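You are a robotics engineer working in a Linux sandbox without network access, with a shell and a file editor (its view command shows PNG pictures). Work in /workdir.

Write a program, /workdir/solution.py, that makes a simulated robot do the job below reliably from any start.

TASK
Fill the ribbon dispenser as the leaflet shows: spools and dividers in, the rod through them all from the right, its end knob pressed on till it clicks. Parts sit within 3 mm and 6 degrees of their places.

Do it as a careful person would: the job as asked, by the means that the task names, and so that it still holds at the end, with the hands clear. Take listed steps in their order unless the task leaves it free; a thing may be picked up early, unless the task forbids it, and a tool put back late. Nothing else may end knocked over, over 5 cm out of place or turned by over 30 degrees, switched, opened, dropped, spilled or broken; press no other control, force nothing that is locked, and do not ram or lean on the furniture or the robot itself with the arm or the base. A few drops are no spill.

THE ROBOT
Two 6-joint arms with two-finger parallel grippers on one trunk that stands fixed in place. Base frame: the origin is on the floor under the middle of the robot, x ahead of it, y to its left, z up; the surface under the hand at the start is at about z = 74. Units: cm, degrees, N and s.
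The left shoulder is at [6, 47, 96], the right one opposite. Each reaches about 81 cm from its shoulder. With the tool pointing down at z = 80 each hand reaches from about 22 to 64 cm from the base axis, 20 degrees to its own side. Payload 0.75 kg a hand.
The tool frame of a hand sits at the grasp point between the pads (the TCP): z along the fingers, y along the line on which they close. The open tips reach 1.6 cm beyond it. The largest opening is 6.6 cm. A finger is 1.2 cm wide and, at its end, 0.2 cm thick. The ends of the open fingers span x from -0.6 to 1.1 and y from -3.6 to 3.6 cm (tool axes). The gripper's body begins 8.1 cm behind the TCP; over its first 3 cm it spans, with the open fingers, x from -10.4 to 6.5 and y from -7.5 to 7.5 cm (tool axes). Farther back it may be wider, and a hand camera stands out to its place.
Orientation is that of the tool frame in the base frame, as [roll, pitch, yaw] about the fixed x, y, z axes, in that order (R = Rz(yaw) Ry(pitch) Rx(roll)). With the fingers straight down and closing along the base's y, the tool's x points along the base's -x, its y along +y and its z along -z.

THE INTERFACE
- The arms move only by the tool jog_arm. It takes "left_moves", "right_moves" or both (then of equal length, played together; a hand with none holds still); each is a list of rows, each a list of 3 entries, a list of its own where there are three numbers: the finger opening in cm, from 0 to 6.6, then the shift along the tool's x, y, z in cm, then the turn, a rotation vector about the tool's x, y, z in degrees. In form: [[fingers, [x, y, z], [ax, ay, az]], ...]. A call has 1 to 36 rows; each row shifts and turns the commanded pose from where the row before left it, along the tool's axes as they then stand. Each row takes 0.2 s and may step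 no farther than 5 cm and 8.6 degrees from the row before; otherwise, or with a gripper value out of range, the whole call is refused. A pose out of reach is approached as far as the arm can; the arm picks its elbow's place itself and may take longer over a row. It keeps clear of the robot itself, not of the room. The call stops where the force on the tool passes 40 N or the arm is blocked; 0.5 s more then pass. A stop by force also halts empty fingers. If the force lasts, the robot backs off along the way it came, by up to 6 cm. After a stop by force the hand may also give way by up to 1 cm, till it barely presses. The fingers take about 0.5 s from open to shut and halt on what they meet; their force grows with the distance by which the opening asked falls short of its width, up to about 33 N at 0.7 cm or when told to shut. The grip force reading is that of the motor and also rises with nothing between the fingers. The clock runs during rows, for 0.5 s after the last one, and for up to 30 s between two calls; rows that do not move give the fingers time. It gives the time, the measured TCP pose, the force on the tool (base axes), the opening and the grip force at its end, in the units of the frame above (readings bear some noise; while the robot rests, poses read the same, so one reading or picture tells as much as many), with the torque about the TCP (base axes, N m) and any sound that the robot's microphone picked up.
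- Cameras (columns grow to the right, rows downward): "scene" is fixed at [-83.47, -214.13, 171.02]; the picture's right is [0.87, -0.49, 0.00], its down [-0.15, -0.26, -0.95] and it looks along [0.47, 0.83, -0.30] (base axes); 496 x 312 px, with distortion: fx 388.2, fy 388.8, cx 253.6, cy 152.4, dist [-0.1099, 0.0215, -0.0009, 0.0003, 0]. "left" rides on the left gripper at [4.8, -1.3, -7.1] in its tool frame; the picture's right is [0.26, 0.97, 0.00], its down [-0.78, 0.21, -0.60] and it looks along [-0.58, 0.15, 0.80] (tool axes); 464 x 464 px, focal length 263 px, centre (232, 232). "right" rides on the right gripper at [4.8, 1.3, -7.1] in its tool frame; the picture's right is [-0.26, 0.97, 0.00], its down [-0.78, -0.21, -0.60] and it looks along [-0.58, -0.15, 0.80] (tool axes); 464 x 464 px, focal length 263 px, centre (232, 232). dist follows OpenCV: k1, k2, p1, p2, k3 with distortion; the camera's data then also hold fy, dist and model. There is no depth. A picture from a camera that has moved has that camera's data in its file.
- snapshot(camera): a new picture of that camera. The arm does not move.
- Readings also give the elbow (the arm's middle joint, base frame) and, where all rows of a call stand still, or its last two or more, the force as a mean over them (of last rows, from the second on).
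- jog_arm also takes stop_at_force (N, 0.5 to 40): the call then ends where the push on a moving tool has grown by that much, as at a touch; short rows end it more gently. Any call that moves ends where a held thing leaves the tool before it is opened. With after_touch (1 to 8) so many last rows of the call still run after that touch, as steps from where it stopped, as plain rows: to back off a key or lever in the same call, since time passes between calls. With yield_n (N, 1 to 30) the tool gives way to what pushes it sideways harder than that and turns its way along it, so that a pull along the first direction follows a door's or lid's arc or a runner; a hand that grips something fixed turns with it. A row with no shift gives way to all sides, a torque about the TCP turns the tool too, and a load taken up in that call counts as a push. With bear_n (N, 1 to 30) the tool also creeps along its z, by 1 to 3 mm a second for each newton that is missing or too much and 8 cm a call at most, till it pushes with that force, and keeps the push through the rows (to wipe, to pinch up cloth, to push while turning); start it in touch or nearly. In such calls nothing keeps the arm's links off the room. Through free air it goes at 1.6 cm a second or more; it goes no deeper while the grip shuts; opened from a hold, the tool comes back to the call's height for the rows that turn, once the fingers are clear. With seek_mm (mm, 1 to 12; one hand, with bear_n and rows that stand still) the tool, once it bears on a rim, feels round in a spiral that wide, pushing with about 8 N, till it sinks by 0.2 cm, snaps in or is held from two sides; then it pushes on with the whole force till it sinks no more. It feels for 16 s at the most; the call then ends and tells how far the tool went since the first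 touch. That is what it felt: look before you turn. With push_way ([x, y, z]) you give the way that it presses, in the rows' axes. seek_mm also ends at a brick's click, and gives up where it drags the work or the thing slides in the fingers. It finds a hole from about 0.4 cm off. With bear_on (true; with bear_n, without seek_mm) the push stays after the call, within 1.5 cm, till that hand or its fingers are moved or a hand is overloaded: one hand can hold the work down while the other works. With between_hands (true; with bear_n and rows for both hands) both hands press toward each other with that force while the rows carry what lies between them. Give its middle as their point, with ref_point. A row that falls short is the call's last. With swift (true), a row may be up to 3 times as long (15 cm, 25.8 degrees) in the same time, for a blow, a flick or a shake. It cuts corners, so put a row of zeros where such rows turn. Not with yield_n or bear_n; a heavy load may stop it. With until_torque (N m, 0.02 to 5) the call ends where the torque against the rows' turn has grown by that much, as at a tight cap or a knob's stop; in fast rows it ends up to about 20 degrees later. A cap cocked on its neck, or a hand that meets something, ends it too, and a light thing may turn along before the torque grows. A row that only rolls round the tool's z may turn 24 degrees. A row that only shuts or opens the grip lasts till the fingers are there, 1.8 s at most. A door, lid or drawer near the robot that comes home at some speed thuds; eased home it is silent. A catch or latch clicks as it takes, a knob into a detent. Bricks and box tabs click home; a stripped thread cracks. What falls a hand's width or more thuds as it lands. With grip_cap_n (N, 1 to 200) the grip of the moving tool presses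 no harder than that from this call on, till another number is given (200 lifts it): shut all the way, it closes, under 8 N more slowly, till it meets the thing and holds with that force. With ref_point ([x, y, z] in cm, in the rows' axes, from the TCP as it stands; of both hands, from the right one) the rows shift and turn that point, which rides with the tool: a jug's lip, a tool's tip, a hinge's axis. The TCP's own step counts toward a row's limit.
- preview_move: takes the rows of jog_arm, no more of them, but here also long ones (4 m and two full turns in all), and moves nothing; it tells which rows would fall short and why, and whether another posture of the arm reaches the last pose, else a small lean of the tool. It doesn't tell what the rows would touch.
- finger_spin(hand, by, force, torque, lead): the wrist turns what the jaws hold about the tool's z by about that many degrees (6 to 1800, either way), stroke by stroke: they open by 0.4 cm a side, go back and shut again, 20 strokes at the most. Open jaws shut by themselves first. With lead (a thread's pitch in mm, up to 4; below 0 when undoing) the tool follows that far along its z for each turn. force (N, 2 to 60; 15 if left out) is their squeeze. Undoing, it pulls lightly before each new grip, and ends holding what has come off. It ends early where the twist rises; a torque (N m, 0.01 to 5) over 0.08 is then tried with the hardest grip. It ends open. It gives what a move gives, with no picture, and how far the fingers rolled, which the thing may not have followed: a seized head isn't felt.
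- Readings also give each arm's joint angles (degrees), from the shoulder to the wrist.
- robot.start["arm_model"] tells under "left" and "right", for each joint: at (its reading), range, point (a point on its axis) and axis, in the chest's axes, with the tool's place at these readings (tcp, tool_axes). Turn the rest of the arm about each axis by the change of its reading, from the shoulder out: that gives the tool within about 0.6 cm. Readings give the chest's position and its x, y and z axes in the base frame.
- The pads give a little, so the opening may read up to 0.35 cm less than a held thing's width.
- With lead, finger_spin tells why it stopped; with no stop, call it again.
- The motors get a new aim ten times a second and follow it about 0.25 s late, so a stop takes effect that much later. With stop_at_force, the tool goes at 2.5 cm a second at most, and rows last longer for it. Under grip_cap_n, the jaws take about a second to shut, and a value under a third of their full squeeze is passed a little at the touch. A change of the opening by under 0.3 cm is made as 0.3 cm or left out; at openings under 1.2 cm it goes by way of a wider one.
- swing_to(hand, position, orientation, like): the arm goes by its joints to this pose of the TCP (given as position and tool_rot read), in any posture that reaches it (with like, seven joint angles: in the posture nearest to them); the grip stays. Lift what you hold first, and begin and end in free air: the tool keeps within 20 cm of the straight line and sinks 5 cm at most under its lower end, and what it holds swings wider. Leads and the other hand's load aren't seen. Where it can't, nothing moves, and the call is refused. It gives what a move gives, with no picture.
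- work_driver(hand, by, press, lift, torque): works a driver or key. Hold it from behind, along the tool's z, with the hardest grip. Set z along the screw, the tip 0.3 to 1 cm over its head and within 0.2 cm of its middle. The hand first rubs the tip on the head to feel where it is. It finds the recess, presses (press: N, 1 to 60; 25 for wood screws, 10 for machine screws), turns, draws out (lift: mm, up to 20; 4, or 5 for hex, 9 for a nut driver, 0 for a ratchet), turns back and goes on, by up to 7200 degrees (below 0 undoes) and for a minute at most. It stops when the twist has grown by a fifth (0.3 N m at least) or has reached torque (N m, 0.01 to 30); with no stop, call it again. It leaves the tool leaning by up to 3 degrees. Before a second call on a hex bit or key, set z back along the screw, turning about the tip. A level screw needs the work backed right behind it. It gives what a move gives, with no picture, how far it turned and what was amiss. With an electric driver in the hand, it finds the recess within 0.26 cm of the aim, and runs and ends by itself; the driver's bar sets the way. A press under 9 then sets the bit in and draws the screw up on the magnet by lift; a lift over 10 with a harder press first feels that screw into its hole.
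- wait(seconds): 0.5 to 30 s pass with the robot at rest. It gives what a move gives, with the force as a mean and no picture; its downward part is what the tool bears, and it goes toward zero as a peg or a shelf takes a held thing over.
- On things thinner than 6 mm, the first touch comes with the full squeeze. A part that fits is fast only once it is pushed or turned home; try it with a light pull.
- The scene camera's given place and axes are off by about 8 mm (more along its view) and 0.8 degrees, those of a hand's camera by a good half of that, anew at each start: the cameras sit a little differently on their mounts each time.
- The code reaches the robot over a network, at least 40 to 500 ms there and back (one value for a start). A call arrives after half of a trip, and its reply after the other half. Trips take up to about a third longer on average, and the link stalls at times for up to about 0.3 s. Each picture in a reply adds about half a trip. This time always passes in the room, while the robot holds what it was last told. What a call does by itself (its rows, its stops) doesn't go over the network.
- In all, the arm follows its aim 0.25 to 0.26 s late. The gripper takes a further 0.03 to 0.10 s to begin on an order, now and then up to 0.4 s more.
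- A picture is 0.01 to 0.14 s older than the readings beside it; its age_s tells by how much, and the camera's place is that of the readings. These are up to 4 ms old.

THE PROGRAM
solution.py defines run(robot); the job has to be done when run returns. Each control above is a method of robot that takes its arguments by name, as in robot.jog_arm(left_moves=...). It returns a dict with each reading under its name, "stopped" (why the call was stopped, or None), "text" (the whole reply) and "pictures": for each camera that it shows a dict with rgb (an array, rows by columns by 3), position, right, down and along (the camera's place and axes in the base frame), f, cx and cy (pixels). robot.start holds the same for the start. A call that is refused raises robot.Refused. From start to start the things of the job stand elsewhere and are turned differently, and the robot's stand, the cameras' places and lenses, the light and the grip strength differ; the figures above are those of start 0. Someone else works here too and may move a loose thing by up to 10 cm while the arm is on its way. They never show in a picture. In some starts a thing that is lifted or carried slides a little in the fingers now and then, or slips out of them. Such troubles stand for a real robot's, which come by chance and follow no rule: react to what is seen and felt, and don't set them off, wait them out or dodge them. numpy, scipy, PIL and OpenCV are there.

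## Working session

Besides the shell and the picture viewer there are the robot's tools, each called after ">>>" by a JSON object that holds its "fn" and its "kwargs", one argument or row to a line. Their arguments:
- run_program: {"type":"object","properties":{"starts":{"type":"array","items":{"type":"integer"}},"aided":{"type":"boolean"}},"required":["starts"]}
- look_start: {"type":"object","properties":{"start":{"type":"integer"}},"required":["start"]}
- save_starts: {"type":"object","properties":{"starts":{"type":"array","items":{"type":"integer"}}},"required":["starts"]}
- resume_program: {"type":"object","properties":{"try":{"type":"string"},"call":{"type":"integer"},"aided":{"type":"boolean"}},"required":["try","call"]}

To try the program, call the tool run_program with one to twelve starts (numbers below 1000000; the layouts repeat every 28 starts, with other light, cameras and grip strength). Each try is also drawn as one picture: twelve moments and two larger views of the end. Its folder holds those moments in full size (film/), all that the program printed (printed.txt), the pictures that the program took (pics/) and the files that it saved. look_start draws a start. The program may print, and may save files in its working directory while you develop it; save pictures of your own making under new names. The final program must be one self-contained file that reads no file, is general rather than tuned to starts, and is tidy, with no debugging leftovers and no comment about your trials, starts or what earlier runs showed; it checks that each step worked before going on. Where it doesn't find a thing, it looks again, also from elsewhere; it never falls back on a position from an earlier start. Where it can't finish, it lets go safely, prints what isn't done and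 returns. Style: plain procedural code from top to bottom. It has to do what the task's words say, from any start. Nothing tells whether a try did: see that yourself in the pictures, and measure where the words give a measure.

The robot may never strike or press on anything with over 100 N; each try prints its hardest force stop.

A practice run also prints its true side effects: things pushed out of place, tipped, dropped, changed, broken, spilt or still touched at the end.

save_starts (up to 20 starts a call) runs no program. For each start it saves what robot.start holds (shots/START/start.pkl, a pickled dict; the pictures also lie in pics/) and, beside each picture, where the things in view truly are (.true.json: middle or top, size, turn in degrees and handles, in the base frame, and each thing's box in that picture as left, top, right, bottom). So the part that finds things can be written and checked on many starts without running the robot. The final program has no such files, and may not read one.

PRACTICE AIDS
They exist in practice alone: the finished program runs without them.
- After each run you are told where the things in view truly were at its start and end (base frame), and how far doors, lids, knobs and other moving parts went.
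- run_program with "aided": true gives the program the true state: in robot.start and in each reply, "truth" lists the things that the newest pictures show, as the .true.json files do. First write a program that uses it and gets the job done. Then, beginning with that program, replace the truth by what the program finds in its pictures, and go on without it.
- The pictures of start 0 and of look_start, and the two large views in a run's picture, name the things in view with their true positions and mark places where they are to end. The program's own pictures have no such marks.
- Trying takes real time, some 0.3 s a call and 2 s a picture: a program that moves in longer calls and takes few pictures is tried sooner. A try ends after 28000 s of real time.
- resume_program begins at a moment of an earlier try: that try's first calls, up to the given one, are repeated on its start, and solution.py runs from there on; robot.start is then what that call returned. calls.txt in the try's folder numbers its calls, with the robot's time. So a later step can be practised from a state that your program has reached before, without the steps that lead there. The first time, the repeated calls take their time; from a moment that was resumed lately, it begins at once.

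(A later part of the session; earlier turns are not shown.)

```bash
cd /workdir && ls -la . src dev runs && cat src/a_head.py src/b_model.py
```

```text
.:
total 64
drwxr-xr-x 10 agent agent 4096 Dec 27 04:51 .
drwxr-xr-x 22 root  root  4096 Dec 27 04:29 ..
drwxr-xr-x  2 agent agent 4096 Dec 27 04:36 __pycache__
-rw-r--r--  1 agent agent 2853 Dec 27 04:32 all_truth.txt
-rw-r--r--  1 agent agent 3341 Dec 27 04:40 ba0.py
drwxr-xr-x  2 agent agent 4096 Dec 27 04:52 dev
-rw-r--r--  1 agent agent 1398 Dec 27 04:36 kin.py
-rw-r--r--  1 agent agent  740 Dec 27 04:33 mont.py
drwxr-xr-x  2 agent agent 4096 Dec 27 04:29 pics
drwxr-xr-x  6 agent agent 4096 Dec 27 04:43 runs
drwxr-xr-x 30 agent agent 4096 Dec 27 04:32 shots
-rw-r--r--  1 agent agent 2789 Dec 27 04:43 solution.py
drwxr-xr-x  2 agent agent 4096 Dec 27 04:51 src
drwxr-xr-x  3 agent agent 4096 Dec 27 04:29 start0
drwxr-xr-x  2 agent agent 4096 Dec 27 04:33 v

dev:
total 395360
drwxr-xr-x  2 agent agent      4096 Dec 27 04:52 .
drwxr-xr-x 10 agent agent      4096 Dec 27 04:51 ..
-rw-r--r--  1 agent agent      7249 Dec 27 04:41 g0.py
-rw-r--r--  1 agent agent  29069450 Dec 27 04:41 m1.pkl
-rw-r--r--  1 agent agent      3976 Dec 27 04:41 m1.py
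-rw-r--r--  1 agent agent  74287902 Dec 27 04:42 m2.pkl
-rw-r--r--  1 agent agent      1459 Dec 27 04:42 m2.py
-rw-r--r--  1 agent agent      3435 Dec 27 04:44 m3.py
-rw-r--r--  1 agent agent 301442145 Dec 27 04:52 t1.pkl
-rw-r--r--  1 agent agent      1602 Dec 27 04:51 t1.py
-rw-r--r--  1 agent agent      1489 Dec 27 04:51 util.py

runs:
total 24
drwxr-xr-x  6 agent agent 4096 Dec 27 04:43 .
drwxr-xr-x 10 agent agent 4096 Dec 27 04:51 ..
drwxr-xr-x  3 agent agent 4096 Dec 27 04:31 002_start1
drwxr-xr-x  4 agent agent 4096 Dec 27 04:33 004_start0
drwxr-xr-x  4 agent agent 4096 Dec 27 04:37 005_start0
drwxr-xr-x  4 agent agent 4096 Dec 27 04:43 006_start1

src:
total 32
drwxr-xr-x  2 agent agent  4096 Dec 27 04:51 .
drwxr-xr-x 10 agent agent  4096 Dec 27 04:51 ..
-rw-r--r--  1 agent agent  2020 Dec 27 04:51 a_head.py
-rw-r--r--  1 agent agent  7046 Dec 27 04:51 b_model.py
-rw-r--r--  1 agent agent 12139 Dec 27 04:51 c_fit.py
"""Fill the ribbon dispenser: four dividers, five spools, the rod and its end knob.

All places are in the board's frame: origin under the middle of the holder, on top of the
board, x ahead, y to the left, z up, in cm. The hand cameras are located against a model of
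the kit in every picture, and that corrects what the arms read.
"""
from types import SimpleNamespace as Record

import cv2
import numpy as np
from scipy.spatial import ConvexHull
from scipy.spatial.transform import Rotation

DEG = np.pi / 180
X, Y, Z = np.eye(3)


class Trouble(Exception):
    """A step that cannot be finished."""


# ---------------------------------------------------------------- poses

def turn(axis, degrees):
    return Rotation.from_rotvec(np.asarray(axis, float) * degrees * DEG).as_matrix()


def pose(place=(0, 0, 0), axes=np.eye(3)):
    result = np.eye(4)
    result[:3, :3], result[:3, 3] = axes, place
    return result


def inverse(frame):
    return pose(-frame[:3, :3].T @ frame[:3, 3], frame[:3, :3].T)


def apply(frame, points):
    return np.asarray(points, float) @ frame[:3, :3].T + frame[:3, 3]


def shifted(frame, by):
    return pose(by) @ frame


def step_pose(step):
    """The pose made by a shift and a rotation vector (radians)."""
    return pose(step[:3], Rotation.from_rotvec(step[3:]).as_matrix())


def step_between(first, second):
    """Shift and rotation vector from one pose to another, in the axes of the first."""
    change = inverse(first) @ second
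    return np.r_[change[:3, 3], Rotation.from_matrix(change[:3, :3]).as_rotvec()]


def spread(shift, degrees):
    """Covariance of a pose from the standard deviations of its shift and turn."""
    return np.diag(np.r_[np.broadcast_to(shift, 3), np.broadcast_to(degrees, 3) * DEG] ** 2)


def length(vector):
    return np.linalg.norm(vector, axis=-1)


def unit(vector):
    return vector / (length(vector)[..., None] + 1e-12)


def angle_between(first, second):
    return np.arccos(np.clip(unit(first) @ unit(second), -1, 1)) / DEG


# ---------------------------------------------------------------- models of the things

TABLE_Z = -0.9
AXIS_Z = 3.9                    # height of the rod's axis in the holder
FLOOR_Z = 1.2                   # the holder's floor
HALF_LENGTH = 8.7               # of the holder
SLOTS = (4.8, 1.6, -1.6, -4.8)
BAYS = {"red": 6.4, "yellow": 3.2, "green": 0.0, "blue": -3.2, "purple": -6.4}
RACK = [(8.8, y) for y in (-15.0, -19.5, -24.0, -28.5)]
CRADLES = [(7.5, 16), (7.5, 24), (7.5, 32), (-3, 24), (-3, 32)]
DIVIDER_HEIGHT = 7.8
SPOOL_RADIUS, SPOOL_HALF = 2.5, 1.1
ROD_TIP = 19.8                  # from the middle of the rod's head
TIP = np.array([0.33, 0, 1.6])  # the middle of the fingertips in the tool's frame
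MOST_FACES = 34

# log brightness, log red/green and log blue/green of an upward face, in white light
COLOURS = {
    "teal": (-0.45, -0.85, -0.02), "brown": (-0.15, 0.36, -0.36), "board": (0.12, 0.17, -0.36),
    "divider": (0.0, 0.2, -0.42), "rod": (-0.3, 0.4, -0.45), "knob": (-0.85, 0.45, -0.25),
    "table": (-0.2, -0.02, 0.0), "white": (0.25, 0.0, 0.0), "finger": (-1.3, 0.0, 0.0),
    "hole": (-0.5, 0.0, 0.0), "red": (-0.55, 1.25, 0.1), "yellow": (0.0, 0.22, -1.3),
    "green": (-0.6, -0.8, -0.55), "blue": (-0.5, -0.6, 0.6), "purple": (-0.5, 0.5, 0.8),
}
MATERIALS = list(COLOURS)
LOOKS = np.array(list(COLOURS.values()))


def box(x0, x1, y0, y1, z0, z1):
    return np.array([[x, y, z] for x in (x0, x1) for y in (y0, y1) for z in (z0, z1)], float)


def plate(outline, *ys):
    """Corners of an outline in x and z, repeated at each y."""
    return np.array([[x, y, z] for y in ys for x, z in outline], float)


def disc(radius, *ys, z=0.0, sides=32):
    angles = (np.arange(sides) + 0.5) * 2 * np.pi / sides
    return plate(np.c_[radius * np.cos(angles), z + radius * np.sin(angles)], *ys)


def make_shape(solids, spacing=0.25):
    """Face planes and points along the edges of a list of (corners, material) convex solids."""
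    planes, edges = [], []
    for number, (corners, _) in enumerate(solids):
        faces = []
        for face in ConvexHull(corners).equations:
            if not any(np.abs(face - known).max() < 1e-4 for known in faces):
                faces.append(face)
        faces = np.array(faces)
        planes.append(faces[np.arange(MOST_FACES) % len(faces)])
        on = (np.abs(corners @ faces[:, :3].T + faces[:, 3]) < 1e-5).astype(int)
        for i, j in zip(*np.nonzero(np.triu(on @ on.T >= 2, 1))):
            run = corners[j] - corners[i]
            if length(run) < 0.06:
                continue
            sides = faces[np.flatnonzero(on[i] & on[j])[:2], :3].ravel()
            count = max(1, int(length(run) / spacing / (3 if length(run) > 22 else 1)))
            edges += [np.r_[corners[i] + run * (k + 0.5) / count, unit(run), sides, number]
                      for k in range(count)]
    edges = np.array(edges)
    middles = np.array([(corners.min(0) + corners.max(0)) / 2 for corners, _ in solids])
    return Record(
        planes=np.array(planes), middles=middles,
        radii=np.array([length(solid[0] - middle).max() for solid, middle in zip(solids, middles)]),
        materials=np.array([MATERIALS.index(material) for _, material in solids]),
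        corners=np.vstack([corners for corners, _ in solids]),
        points=edges[:, :3], runs=edges[:, 3:6], sides=edges[:, 6:12].reshape(-1, 2, 3),
        owners=edges[:, 12].astype(int))


def holder_shape():
    angles = np.arange(15, 166, 15) * DEG
    end = [(3.4, FLOOR_Z), *zip(2.6 * np.cos(angles), AXIS_Z + 2.6 * np.sin(angles)), (-3.4, FLOOR_Z)]
    rib = ((0.25, FLOOR_Z), (0.25, 2.88), (0.4, 3.18), (0.75, 3.18), (0.75, FLOOR_Z))
    solids = [(box(-4, 4, -HALF_LENGTH, HALF_LENGTH, 0, FLOOR_Z), "teal")]
    for s in (1, -1):
        solids += [(plate(end, s * 7.7, s * HALF_LENGTH), "teal"),
                   (disc(0.7, s * 7.69, s * 8.71, z=AXIS_Z, sides=16), "hole"),
                   (box(s * 3.2, s * 3.6, -7.7, 7.7, FLOOR_Z, 2.36), "teal")]
        solids += [(box(s * 1.51, s * 2.0, max(y - 1.34, -7.7), min(y + 1.34, 7.7), FLOOR_Z, 1.89), "brown")
                   for y in BAYS.values()]
        solids += [(np.array([[s * x, slot + t * y, z] for x in (2.63, 3.18) for y, z in rib]), "teal")
                   for slot in SLOTS for t in (1, -1)]
    return make_shape(solids)


def board_shape():
    blocks = [box(-10.25, -7.95, y - 0.5, y + 0.5, 0, 1.55) for y in (-15.05, -28.8)]
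    for s in (1, -1):
        for t in (1, -1):
            blocks += [box(s * 1.9, s * 4.89, t * 8.82, t * 9.59, 0, 0.77),
                       box(s * 4.12, s * 4.89, t * 6.6, t * 8.82, 0, 0.77)]
        blocks += [box(x - 2, x + 2, y + s * 0.27, y + s * 0.85, 0, 1.35) for x, y in RACK]
        blocks += [box(x + s * 1.5, x + s * 2, y - 1.5, y + 1.5, 0, 0.68) for x, y in CRADLES]
        blocks += [box(-9.1 + s * 0.5, -9.1 + s * 1.15, y - 0.5, y + 0.5, 1.55, 2.17) for y in (-15.05, -28.8)]
        blocks += [box(-7 + s * 0.73, -7 + s * 1.22, 14, 17, 0, 0.4)]
    return make_shape([(box(-13, 13, -36, 36, TABLE_Z, 0), "board")] + [(block, "brown") for block in blocks])


def divider_shape():
    """Its origin is the middle of its foot; y runs through it."""
    outline = [(-3.1, 0), (3.1, 0), (3.1, 4.5), (1.2, DIVIDER_HEIGHT), (-1.2, DIVIDER_HEIGHT), (-3.1, 4.5)]
    hole = disc(0.8, -0.21, 0.21, z=AXIS_Z - FLOOR_Z, sides=16)
    return make_shape([(plate(outline, -0.2, 0.2), "divider"), (hole, "hole")], 0.15)


def spool_shape(colour):
    """Its origin is its middle; y is its axis, as for the rod and the knob."""
    return make_shape([
        (disc(SPOOL_RADIUS, 0.95, SPOOL_HALF), "white"), (disc(SPOOL_RADIUS, -0.95, -SPOOL_HALF), "white"),
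        (disc(2.4, -0.95, 0.95), colour), (disc(1.95, -1.105, 1.105), colour),
        (disc(1.25, -1.11, 1.11), "white"), (disc(0.75, -1.115, 1.115, sides=16), "hole")], 0.15)


def rod_shape():
    shaft = np.r_[disc(0.45, 1, ROD_TIP - 0.55, sides=16), disc(0.19, ROD_TIP, sides=16)]
    return make_shape([(shaft, "rod"), (disc(1.2, -1, 1), "knob")], 0.15)


def knob_shape():
    """Its hole opens toward -y."""
    return make_shape([(disc(1.2, -1, 1), "knob"), (disc(0.6, -1.01, 0, sides=16), "hole")], 0.1)


def finger_corners(side, opening):
    """The wedge of one finger and the thicker root behind it, in the tool's frame."""
    wedge = np.r_[box(-0.17, 0.83, 0, 0.15, 1.6, 1.6)[::2], box(-1.97, 1.85, 0.49, 2.4, -3.5, -3.5)[::2]]
    root = np.r_[wedge[4:], box(-2.6, 2.9, 0.55, 2.6, -4.2, -4.2)[::2], box(-2.8, 2.9, 0.6, 2.8, -6.6, -6.6)[::2]]
    return [(part + [0, opening / 2, 0]) * [1, side, 1] for part in (wedge, root)]


def finger_shape(opening):
    shape = make_shape([(finger_corners(side, opening)[0], "finger") for side in (1, -1)], 0.1)
    ends = shape.points[:, 2] > -2.2
    for name in ("points", "runs", "sides", "owners"):
        setattr(shape, name, getattr(shape, name)[ends])
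    return shape


def make_thing(name, shape, where):
    return Record(name=name, shape=shape, pose=where)
```

```bash
cd /workdir && cat src/c_fit.py && cat dev/util.py dev/t1.py kin.py && cat solution.py
```

```text
# ---------------------------------------------------------------- fitting models to pictures

def make_view(picture):
    """A picture without lens distortion, with its colour features; the camera's pose comes later."""
    rgb = np.asarray(picture["rgb"]).astype(np.float32)
    focal = np.array([picture["f"], picture.get("fy", picture["f"])], float)
    centre = np.array([picture["cx"], picture["cy"]], float) - 0.5
    if picture.get("dist") is not None:
        lens = np.array([[focal[0], 0, centre[0]], [0, focal[1], centre[1]], [0, 0, 1]])
        rgb = cv2.undistort(rgb, lens, np.array(picture["dist"], float))
    logs = np.log(cv2.GaussianBlur(rgb, (0, 0), 0.6) + 10)
    features = np.dstack([np.log(np.exp(logs).mean(2)), logs[..., 0] - logs[..., 1], logs[..., 2] - logs[..., 1]])
    return Record(rgb=rgb, features=features, focal=focal, centre=centre, pose=np.eye(4),
                  size=np.array(rgb.shape[1::-1]), free=np.ones(rgb.shape[:2], np.uint8))


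def project(view, points):
    local = apply(inverse(view.pose), points)
    return local[..., :2] / np.maximum(local[..., 2:], 0.1) * view.focal + view.centre, local[..., 2]


def rays_through(view, pixels):
    flat = (np.asarray(pixels, float) - view.centre) / view.focal
    return unit(np.c_[flat, np.ones(len(flat))]) @ view.pose[:3, :3].T


def on_level(view, pixels, z):
    """Where the rays through these pixels meet a level plane."""
    rays = rays_through(view, pixels)
    return view.pose[:3, 3] + rays * ((z - view.pose[2, 3]) / np.minimum(rays[:, 2], -1e-3))[:, None]


def sample(image, pixels):
    """The image at these pixels, between pixels too; zero outside it."""
    grid = pixels.reshape(-1, pixels.shape[-2], 2).astype(np.float32)
    values = cv2.remap(image, grid[..., 0], grid[..., 1], cv2.INTER_LINEAR)
    return values.reshape(pixels.shape[:-1] + image.shape[2:])


def hide(view, corners, margin):
    """Leave the outline of a convex solid out of all fits in this picture."""
    pixels, depth = project(view, corners)
    if (depth > 0.3).sum() >= 3:
        outline = cv2.convexHull(pixels[depth > 0.3].clip(-5000, 5000).round().astype(np.int32))
        cv2.fillConvexPoly(view.free, outline, 0)
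        cv2.polylines(view.free, [outline], True, 0, 2 * margin + 1)


def cast(things, origin, rays):
    """Distance, number, material and normal of the first solid on each ray; -1 where there is none."""
    distance = np.full(len(rays), np.inf)
    solid, material = np.full((2, len(rays)), -1)
    normal = np.zeros((len(rays), 3))
    first = 0
    for thing in things:
        shape, axes = thing.shape, thing.pose[:3, :3]
        start, ways = apply(inverse(thing.pose), origin), rays @ axes
        ahead = ways @ (shape.middles - start).T
        ray, part = np.nonzero(length(shape.middles - start) ** 2 - ahead ** 2 < shape.radii ** 2)
        slope = np.einsum("nfk,nk->nf", shape.planes[part, :, :3], ways[ray])
        reach = -(shape.planes @ np.r_[start, 1])[part] / np.where(np.abs(slope) < 1e-9, 1e-9, slope)
        enter = np.where(slope < 0, reach, -np.inf)
        face, enter = enter.argmax(1), enter.max(1)
        hit = (enter > 0) & (enter < np.where(slope >= 0, reach, np.inf).min(1)) & (enter < distance[ray])
        order = np.flatnonzero(hit)[np.argsort(-enter[hit])]
        ray, part = ray[order], part[order]
        distance[ray], solid[ray], material[ray] = enter[order], first + part, shape.materials[part]
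        normal[ray] = shape.planes[part, face[order], :3] @ axes.T
        first += len(shape.radii)
    return distance, solid, material, normal


def visible_edges(view, movers, others):
    """The edge points of the movers that the view should show, and the colour step across each."""
    eye = view.pose[:3, 3]
    firsts = np.cumsum([0] + [len(thing.shape.radii) for thing in movers])
    points = np.vstack([apply(thing.pose, thing.shape.points) for thing in movers])
    runs = np.vstack([thing.shape.runs @ thing.pose[:3, :3].T for thing in movers])
    sides = np.vstack([thing.shape.sides @ thing.pose[:3, :3].T for thing in movers])
    owners = np.concatenate([thing.shape.owners + first for thing, first in zip(movers, firsts)])
    facing = np.einsum("nsk,nk->ns", sides, eye - points) > 0
    smooth = (sides[:, 0] * sides[:, 1]).sum(1) > 0.85
    pixels, depth = project(view, points)
    keep = np.where(smooth, facing.sum(1) == 1, facing.any(1)) & (depth > 1)
    keep &= ((pixels > 3) & (pixels < view.size - 4)).all(1)
    keep &= sample(view.free, pixels.clip(0, view.size)) > 0
    keep = np.flatnonzero(keep)
    keep = keep[np.sort(np.unique(pixels[keep] // 2 @ [1, 1000], return_index=True)[1])]
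    points, pixels, owners = points[keep], pixels[keep], owners[keep]
    along = unit(project(view, points + 0.01 * runs[keep])[0] - pixels)
    across = along[:, ::-1] * [-1, 1]
    rays = rays_through(view, np.vstack([pixels, pixels - 1.2 * across, pixels + 1.2 * across]))
    distance, solid, material, normal = (
        found.reshape(3, len(points), *found.shape[1:]) for found in cast(movers + others, eye, rays))
    keep = (distance[0] > length(points - eye) - 0.05) & (solid[1:] == owners).any(0)
    alike = material[1] == material[2]
    crease = alike & ((normal[1] * normal[2]).sum(1) > 0.85)
    keep &= ~(crease & (np.abs(distance[1] - distance[2]) < 1))
    looks = LOOKS[np.where(material < 0, MATERIALS.index("table"), material)]
    looks[..., 0] -= 0.45 * (1 - normal[..., 2].clip(0, 1)) * (material >= 0)
    step = looks[2] - looks[1]
    vague = (material[1:] == MATERIALS.index("hole")).any(0)
    vague |= (np.abs(step[:, 0]) < 0.35) & (length(step[:, 1:]) < 0.12)
    step[:, 0] = np.where(np.abs(step[:, 0]) < 0.35, 0, 0.35 * step[:, 0])
    return Record(points=points[keep], pixels=pixels[keep], across=across[keep], vague=vague[keep],
                  step=unit(step[keep]), outline=(material[1:] < 0).any(0)[keep],
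                  weight=np.where(vague | alike, 0.35, 1.0)[keep])


def edge_score(edges, change):
    """How well changes of the features across the edges agree with the expected ones, 0 to 1."""
    change = change * np.float32([0.35, 1, 1])
    agreed = (change * edges.step[:, None]).sum(-1)
    agreed = agreed * np.clip(1.6 * agreed / (length(change) + 1e-6), 0, 1)
    agreed = np.where(edges.vague[:, None], np.abs(change[..., 0]), agreed)
    return agreed / (agreed + 0.05)


def match_edges(view, edges, reach):
    """The offset of the best picture edge within reach of each model edge, and its weight."""
    offsets = np.arange(-reach - 1.5, reach + 1.6, 0.5)
    grid = edges.pixels[:, None] + offsets[:, None] * edges.across[:, None]
    features, rgb = sample(view.features, grid), sample(view.rgb, grid)
    slope = length(rgb[:, 2:] - rgb[:, :-2])
    before, middle, after = slope[:, 1:-3], slope[:, 2:-2], slope[:, 3:-1]
    offsets, grid = offsets[3:-3], grid[:, 3:-3]
    score = edge_score(edges, features[:, 6:] - features[:, :-6]) * middle / (middle + 6)
    score *= (middle >= after) & (middle > before) & (sample(view.free, grid) > 0)
    score *= ((grid > 2) & (grid < view.size - 3)).all(-1)
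    best = np.arange(len(score)), (score * np.exp(-0.5 * (offsets / reach) ** 2)).argmax(1)
    bend = np.minimum(before[best] - 2 * middle[best] + after[best], -1e-6)
    return offsets[best[1]] + 0.25 * (before[best] - after[best]) / bend, score[best] * (score[best] > 0.1)


def pixel_motion(view, points, pivot):
    """How the pixels of points move with a small step of the pivot that carries them."""
    local = apply(inverse(view.pose), points)
    lens = np.zeros((len(points), 2, 3))
    lens[:, 0, 0] = lens[:, 1, 1] = 1
    lens[:, :, 2] = -local[:, :2] / local[:, 2:]
    shift = lens * view.focal[:, None] / local[:, 2, None, None] @ view.pose[:3, :3].T @ pivot[:3, :3]
    return np.concatenate([shift, np.cross(apply(inverse(pivot), points)[:, None], shift)], axis=2)


def carried(things, motion):
    return [make_thing(thing.name, thing.shape, motion @ thing.pose) for thing in things]


def coarse_steps(sights, pivot, covariance):
    """A few promising steps of the pivot within its uncertainty, by a narrowing random search."""
    random = np.random.default_rng(0)
    root = np.linalg.cholesky(covariance + 1e-12 * np.eye(6))
    tracks = []
    for view, movers, others in sights:
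        edges = visible_edges(view, movers, others)
        chance = edges.weight * random.random(len(edges.weight)) ** 0.5
        some = np.argsort(-chance)[:260]
        if len(some) >= 8:
            edges = Record(**{name: values[some] for name, values in vars(edges).items()})
            tracks.append((view, edges, pixel_motion(view, edges.points, pivot) @ root))
    if not tracks:
        return [np.zeros(6)]
    flow = np.vstack([track[2].reshape(-1, 6) for track in tracks])
    strength, ways = np.linalg.eigh(2 * flow.T @ flow / len(flow))
    strength = np.sqrt(strength.clip(1e-6))
    if strength.max() < 1.2:
        return [np.zeros(6)]
    kept, width = np.zeros((1, 6)), 1.2 * strength.max()
    while True:
        blur = np.clip(width / 5, 1, 4)
        tries = kept[np.arange(500) % len(kept)]
        tries = np.r_[kept, tries + random.normal(size=(500, 6)) * np.minimum(width / strength, 1.1) @ ways.T]
        total = -0.3 * (tries ** 2).sum(1)
        for view, edges, motion in tracks:
            soft = cv2.GaussianBlur(view.features, (0, 0), blur * 0.7)
            grid = edges.pixels[:, None] + np.einsum("npk,tk->ntp", motion, tries)
            gap = blur * edges.across[:, None]
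            score = edge_score(edges, sample(soft, grid + gap) - sample(soft, grid - gap))
            inside = (sample(view.free, grid + gap) > 0) & (sample(view.free, grid - gap) > 0)
            total += edges.weight @ np.where(inside, score, 0.15)
        width *= 0.5
        kept = []
        for good in tries[np.argsort(-total)[:60]]:
            if len(kept) < 6 and all(length((good - other) @ ways * strength) > max(width, 2) for other in kept):
                kept.append(good)
        kept = np.array(kept)
        if width < 1:
            return list(kept[:3] @ root.T)


def refine(sights, pivot, covariance, step, reaches):
    """Move the pivot's things onto the picture edges near them."""
    prior = np.linalg.inv(covariance + 1e-12 * np.eye(6))
    fit = Record(step=step, information=np.zeros((6, 6)), support=0.0, share=0.0)
    for reach in reaches:
        moved = pivot @ step_pose(fit.step)
        rows = []
        for view, movers, others in sights:
            edges = visible_edges(view, carried(movers, moved @ inverse(pivot)), others)
            if len(edges.points) >= 4:
                slopes = np.einsum("np,npk->nk", edges.across, pixel_motion(view, edges.points, moved))
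                rows.append((slopes, *match_edges(view, edges, reach), edges.weight))
        if not rows:
            break
        slopes, offsets, scores, weights = (np.concatenate(column) for column in zip(*rows))
        change = np.zeros(6)
        for scale in (reach, reach / 2, reach / 3, reach / 4, reach / 4):
            misses = offsets - slopes @ change
            trust = 0.5 * scores * weights / (1 + (misses / scale) ** 2) ** 2
            fit.information = slopes.T @ (slopes * trust[:, None])
            change = np.linalg.solve(fit.information + prior, slopes.T @ (trust * offsets) - prior @ fit.step)
        fit.step = step_between(pivot, moved @ step_pose(change))
        fit.support = weights @ (np.minimum(2 * scores, 1) * np.exp(-0.5 * (misses / 0.7) ** 2))
        fit.share = fit.support / weights.sum()
    fit.merit = fit.support * fit.share - 0.5 * fit.step @ prior @ fit.step
    return fit


def align(sights, pivot, covariance):
    """The step of the pivot that best lays its things on the pictures.

    Each sight is (view, things that move with the pivot, things that only hide them).
    """
    fits = [refine(sights, pivot, covariance, step, (4, 3)) for step in coarse_steps(sights, pivot, covariance)]
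    return refine(sights, pivot, covariance, max(fits, key=lambda fit: fit.merit).step, (3, 2, 2))


import sys,glob,pickle,json,time
import numpy as np,cv2
G={}
def load(parts='abc'):
    for f in sorted(glob.glob('/workdir/src/*.py')):
        if f.split('/')[-1][0] in parts: exec(compile(open(f).read(),f,'exec'),G)
    return G
def overlay(view,things,s=2,others=(),gain=1.25,g=None):
    g=g or G
    im=np.clip(cv2.resize(view.rgb[...,::-1],None,fx=s,fy=s,interpolation=cv2.INTER_CUBIC)*gain,0,255).astype(np.uint8)
    m=cv2.resize(view.free,None,fx=s,fy=s,interpolation=cv2.INTER_NEAREST)
    im[cv2.morphologyEx(m,cv2.MORPH_GRADIENT,np.ones((2,2)))>0]=(255,255,0)
    if things:
        e=g['visible_edges'](view,list(things),list(others))
        if len(e.points)>=4:
            off,sc=g['match_edges'](view,e,2)
            for u,o,c in zip((e.pixels+.5)*s-.5,off,sc):
                u=u.round().astype(int); im[u[1]:u[1]+2,u[0]:u[0]+2]=(0,255,0) if c>.2 and abs(o)<1 else (255,0,255)
    return im[::-1,::-1].copy()
def mont(ims,cols,out='/workdir/v/a.png'):
    H=max(i.shape[0] for i in ims);W=max(i.shape[1] for i in ims)
    ims=[cv2.copyMakeBorder(i,0,H-i.shape[0],0,W-i.shape[1],0) for i in ims]
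    while len(ims)%cols: ims.append(np.zeros_like(ims[0]))
    cv2.imwrite(out,np.vstack([np.hstack(ims[i:i+cols]) for i in range(0,len(ims),cols)]))
def truth(s):
    T={}
    for c in ('scene','left','right'):
        for t in json.load(open(f'/workdir/shots/{s}/pics/000_{c}.true.json'))['things']:
            if t['name']!='spool divider': T[t['name']]=t
    return T
from util import *
globals().update(load())
holder=make_thing('holder',holder_shape(),pose());board=make_thing('board',board_shape(),pose())
dv=divider_shape();divs=[make_thing('d',dv,pose((x,y,0))) for x,y in RACK]
rod=make_thing('rod',rod_shape(),pose((-9.1,-31,2.0)));knob=make_thing('knob',knob_shape(),pose((-7,15.5,1.36)))
kit=[holder,board,*divs,rod,knob]
fing=make_thing('f',finger_shape(6.6),pose())
out=[];ims=[]
for s in range(28):
    d=pickle.load(open(f'/workdir/shots/{s}/start.pkl','rb'));O=np.array(truth(s)['ribbon holder']['centre'])*[1,1,0]+[0,0,74.9]
    for h in ('left','right'):
        t0=time.time();p=d['pictures'][h];v=make_view(p)
        tool=pose(d[h+'_position'],Rotation.from_euler('xyz',d[h+'_tool_rot'],degrees=True).as_matrix())
        cam=pose(p['position'],Rotation.from_matrix(np.c_[p['right'],p['down'],p['along']]).as_matrix())
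        v.pose=inverse(tool)@cam
        f=align([(v,[fing],[])],v.pose,spread(.4,.4));mount=v.pose@inverse(step_pose(f.step))
        v.pose=mount
        for side in (1,-1):
            for c in finger_corners(side,6.6): hide(v,c,3)
        tool=shifted(tool,-O);v.pose=tool@mount;t1=time.time()
        g=align([(v,kit,[])],tool,spread(.5,2.5));true=tool@inverse(step_pose(g.step));v.pose=true@mount
        e=step_between(tool,true)
        print(s,h[0],'fing %.2f'%f.share,'kit %.2f %d'%(g.share,g.support),e[:3].round(2),(e[3:]/DEG).round(1),'%.2f %.2f'%(t1-t0,time.time()-t1))
        out.append((s,h,v,g.share))
pickle.dump(out,open('t1.pkl','wb'))
mont([overlay(o[2],kit,1.3) for o in sorted(out,key=lambda o:o[3])[:6]],3)
import numpy as np
from scipy.spatial.transform import Rotation as Rot
def rv(v): return Rot.from_rotvec(v).as_matrix()
class Arm:
    def __init__(s,start,h):
        m=start['arm_model'][h]; k=[0,1,3,4,5,6]
        C=np.array(start['chest axes']).T; c=np.array(start['chest position'])
        s.at=np.radians(np.array(m['at'])[k]); s.rng=np.radians(np.array(m['range'])[k])
        s.pt=np.array(m['point'])[k]@C.T+c; ax=np.array(m['axis'])[k]@C.T; s.ax=ax/np.linalg.norm(ax,axis=1)[:,None]
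        s.p=C@m['tcp']+c; s.R=Rot.from_matrix(C@np.array(m['tool_axes']).T).as_matrix()
    def fk(s,q,jac=False):
        R=np.eye(3);t=np.zeros(3);A=[];P=[]
        for i in range(6):
            A.append(R@s.ax[i]);P.append(R@s.pt[i]+t)
            Ri=rv(s.ax[i]*(q[i]-s.at[i])); t=t+R@(s.pt[i]-Ri@s.pt[i]); R=R@Ri
        p=R@s.p+t
        if not jac: return p,R@s.R
        A=np.array(A);P=np.array(P)
        return p,R@s.R,np.vstack([np.cross(A,p-P).T,A.T])
    def ik(s,p,R,q):
        q=np.array(q,float);W=np.array([1,1,1,20,20,20.])
        for it in range(60):
            a,B,J=s.fk(q,True)
            e=np.r_[p-a,Rot.from_matrix(R@B.T).as_rotvec()]*W
            if np.abs(e).max()<1e-4: return q,True
            J=J*W[:,None]
            d=np.linalg.solve(J.T@J+0.05*np.eye(6),J.T@e); d*=min(1,0.3/np.abs(d).max())
            q=np.clip(q+d,s.rng[:,0],s.rng[:,1])
        return q,False
import numpy as np, os, pickle, sys
sys.path.insert(0,'/workdir')
from kin import *
def pose(r,h):
    return np.array(r[h+'_position'],float), Rot.from_euler('xyz',r[h+'_tool_rot'],degrees=True).as_matrix()
def rows_to(p0,R0,p1,R1,g,step=3.0,turn=7.0):
    rv=Rot.from_matrix(R0.T@R1).as_rotvec(degrees=True)
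    n=max(1,int(np.ceil(max(np.linalg.norm(p1-p0)/step,np.linalg.norm(rv)/turn))))
    rows=[];R=R0
    for i in range(n):
        rows.append([g,list(R.T@(p1-p0)/n),list(rv/n)])
        R=R@Rot.from_rotvec(rv/n,degrees=True).as_matrix()
    return rows
DOWN=np.diag([-1.,1,-1])
def ori(yaw=0,pitch=0,roll=0):
    return Rot.from_euler('xyz',[roll,pitch,yaw],degrees=True).as_matrix()@DOWN
def run(robot):
    r=robot.start; log=[('start',None,r)]
    cmd={h:pose(r,h) for h in ('left','right')}
    arms={h:Arm(r,h) for h in cmd}
    print(robot.preview_move(left_moves=[[6.6,[0,0,0],[0,0,0]]]))
    print(robot.preview_move(right_moves=[[6.6,[-30,0,0],[0,0,0]]]))
    def go(h,p,R,g=6.6,shot=True):
        p=np.array(p,float)
        q,ok=arms[h].ik(p,R,arms[h].at)
        if not ok: print('unreachable',p); return
        r=robot.jog_arm(**{h+'_moves':rows_to(*cmd[h],p,R,g)+[[g,[0,0,0],[0,0,0]]]*3})
        cmd[h]=(p,R); log.append((h,(p,R),r))
        a,Q=pose(r,h)
        qm=np.array(r[h+'_joint angles'])[[0,1,3,4,5,6]]
        print(h,'cmd',p,'err',(a-p).round(2),Rot.from_matrix(Q@R.T).as_rotvec(degrees=True).round(1),'dq',(qm-np.degrees(q)).round(1),r['stopped'],r[h+'_force'])
        if shot: log.append(('shot',h,robot.snapshot(camera=h)))
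    def look(h,target,yaw,pitch,dist,g=6.6):
        # camera looks at target, a bit below the picture's middle
        R=ori(yaw,pitch); c=np.array([4.8,-1.3 if h=='left' else 1.3,-7.1]); d=np.array([-0.35,0.09 if h=='left' else -0.09,0.93])
        go(h,np.array(target)-R@(c+d*dist),R,g)
    Rr=ori(90,-50)
    go('right',[36,-15,97],ori(45,-20),shot=False)
    go('right',[36,-8,97],Rr,shot=False)
    go('left',[36,20,97],ori(0),shot=False)
    for yaw,g in ((0,6.6),(0,0),(-45,6.6),(-90,6.6),(-90,3),(-90,0),(-135,4),(-60,4),(0,4),(45,4),(90,4)):
        go('left',[36,6,96],ori(yaw),g,shot=False); log.append(('shot','right',robot.snapshot(camera='right')))
    go('right',[36,-20,97],ori(90,-60),shot=False)
    for yaw,g in ((90,6.6),(0,6.6),(-90,6.6)):
        go('left',[36,6,92],ori(yaw),g,shot=False); log.append(('shot','right',robot.snapshot(camera='right')))
    go('left',[36,25,100],ori(0,-60),shot=False)
    go('right',[36,-20,100],ori(0,-60),shot=False)
    for g in (6.6,5.5,4.5,3.5,2.4,1.5,0.4,0):
        go('left',[36,25,100],ori(0,-60),g); go('right',[36,-20,100],ori(0,-60),g); print(log[-2][2]['left_gripper_width'],log[-2][2]['right_gripper_width'])
    pickle.dump(log,open('log.pkl','wb'))
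```

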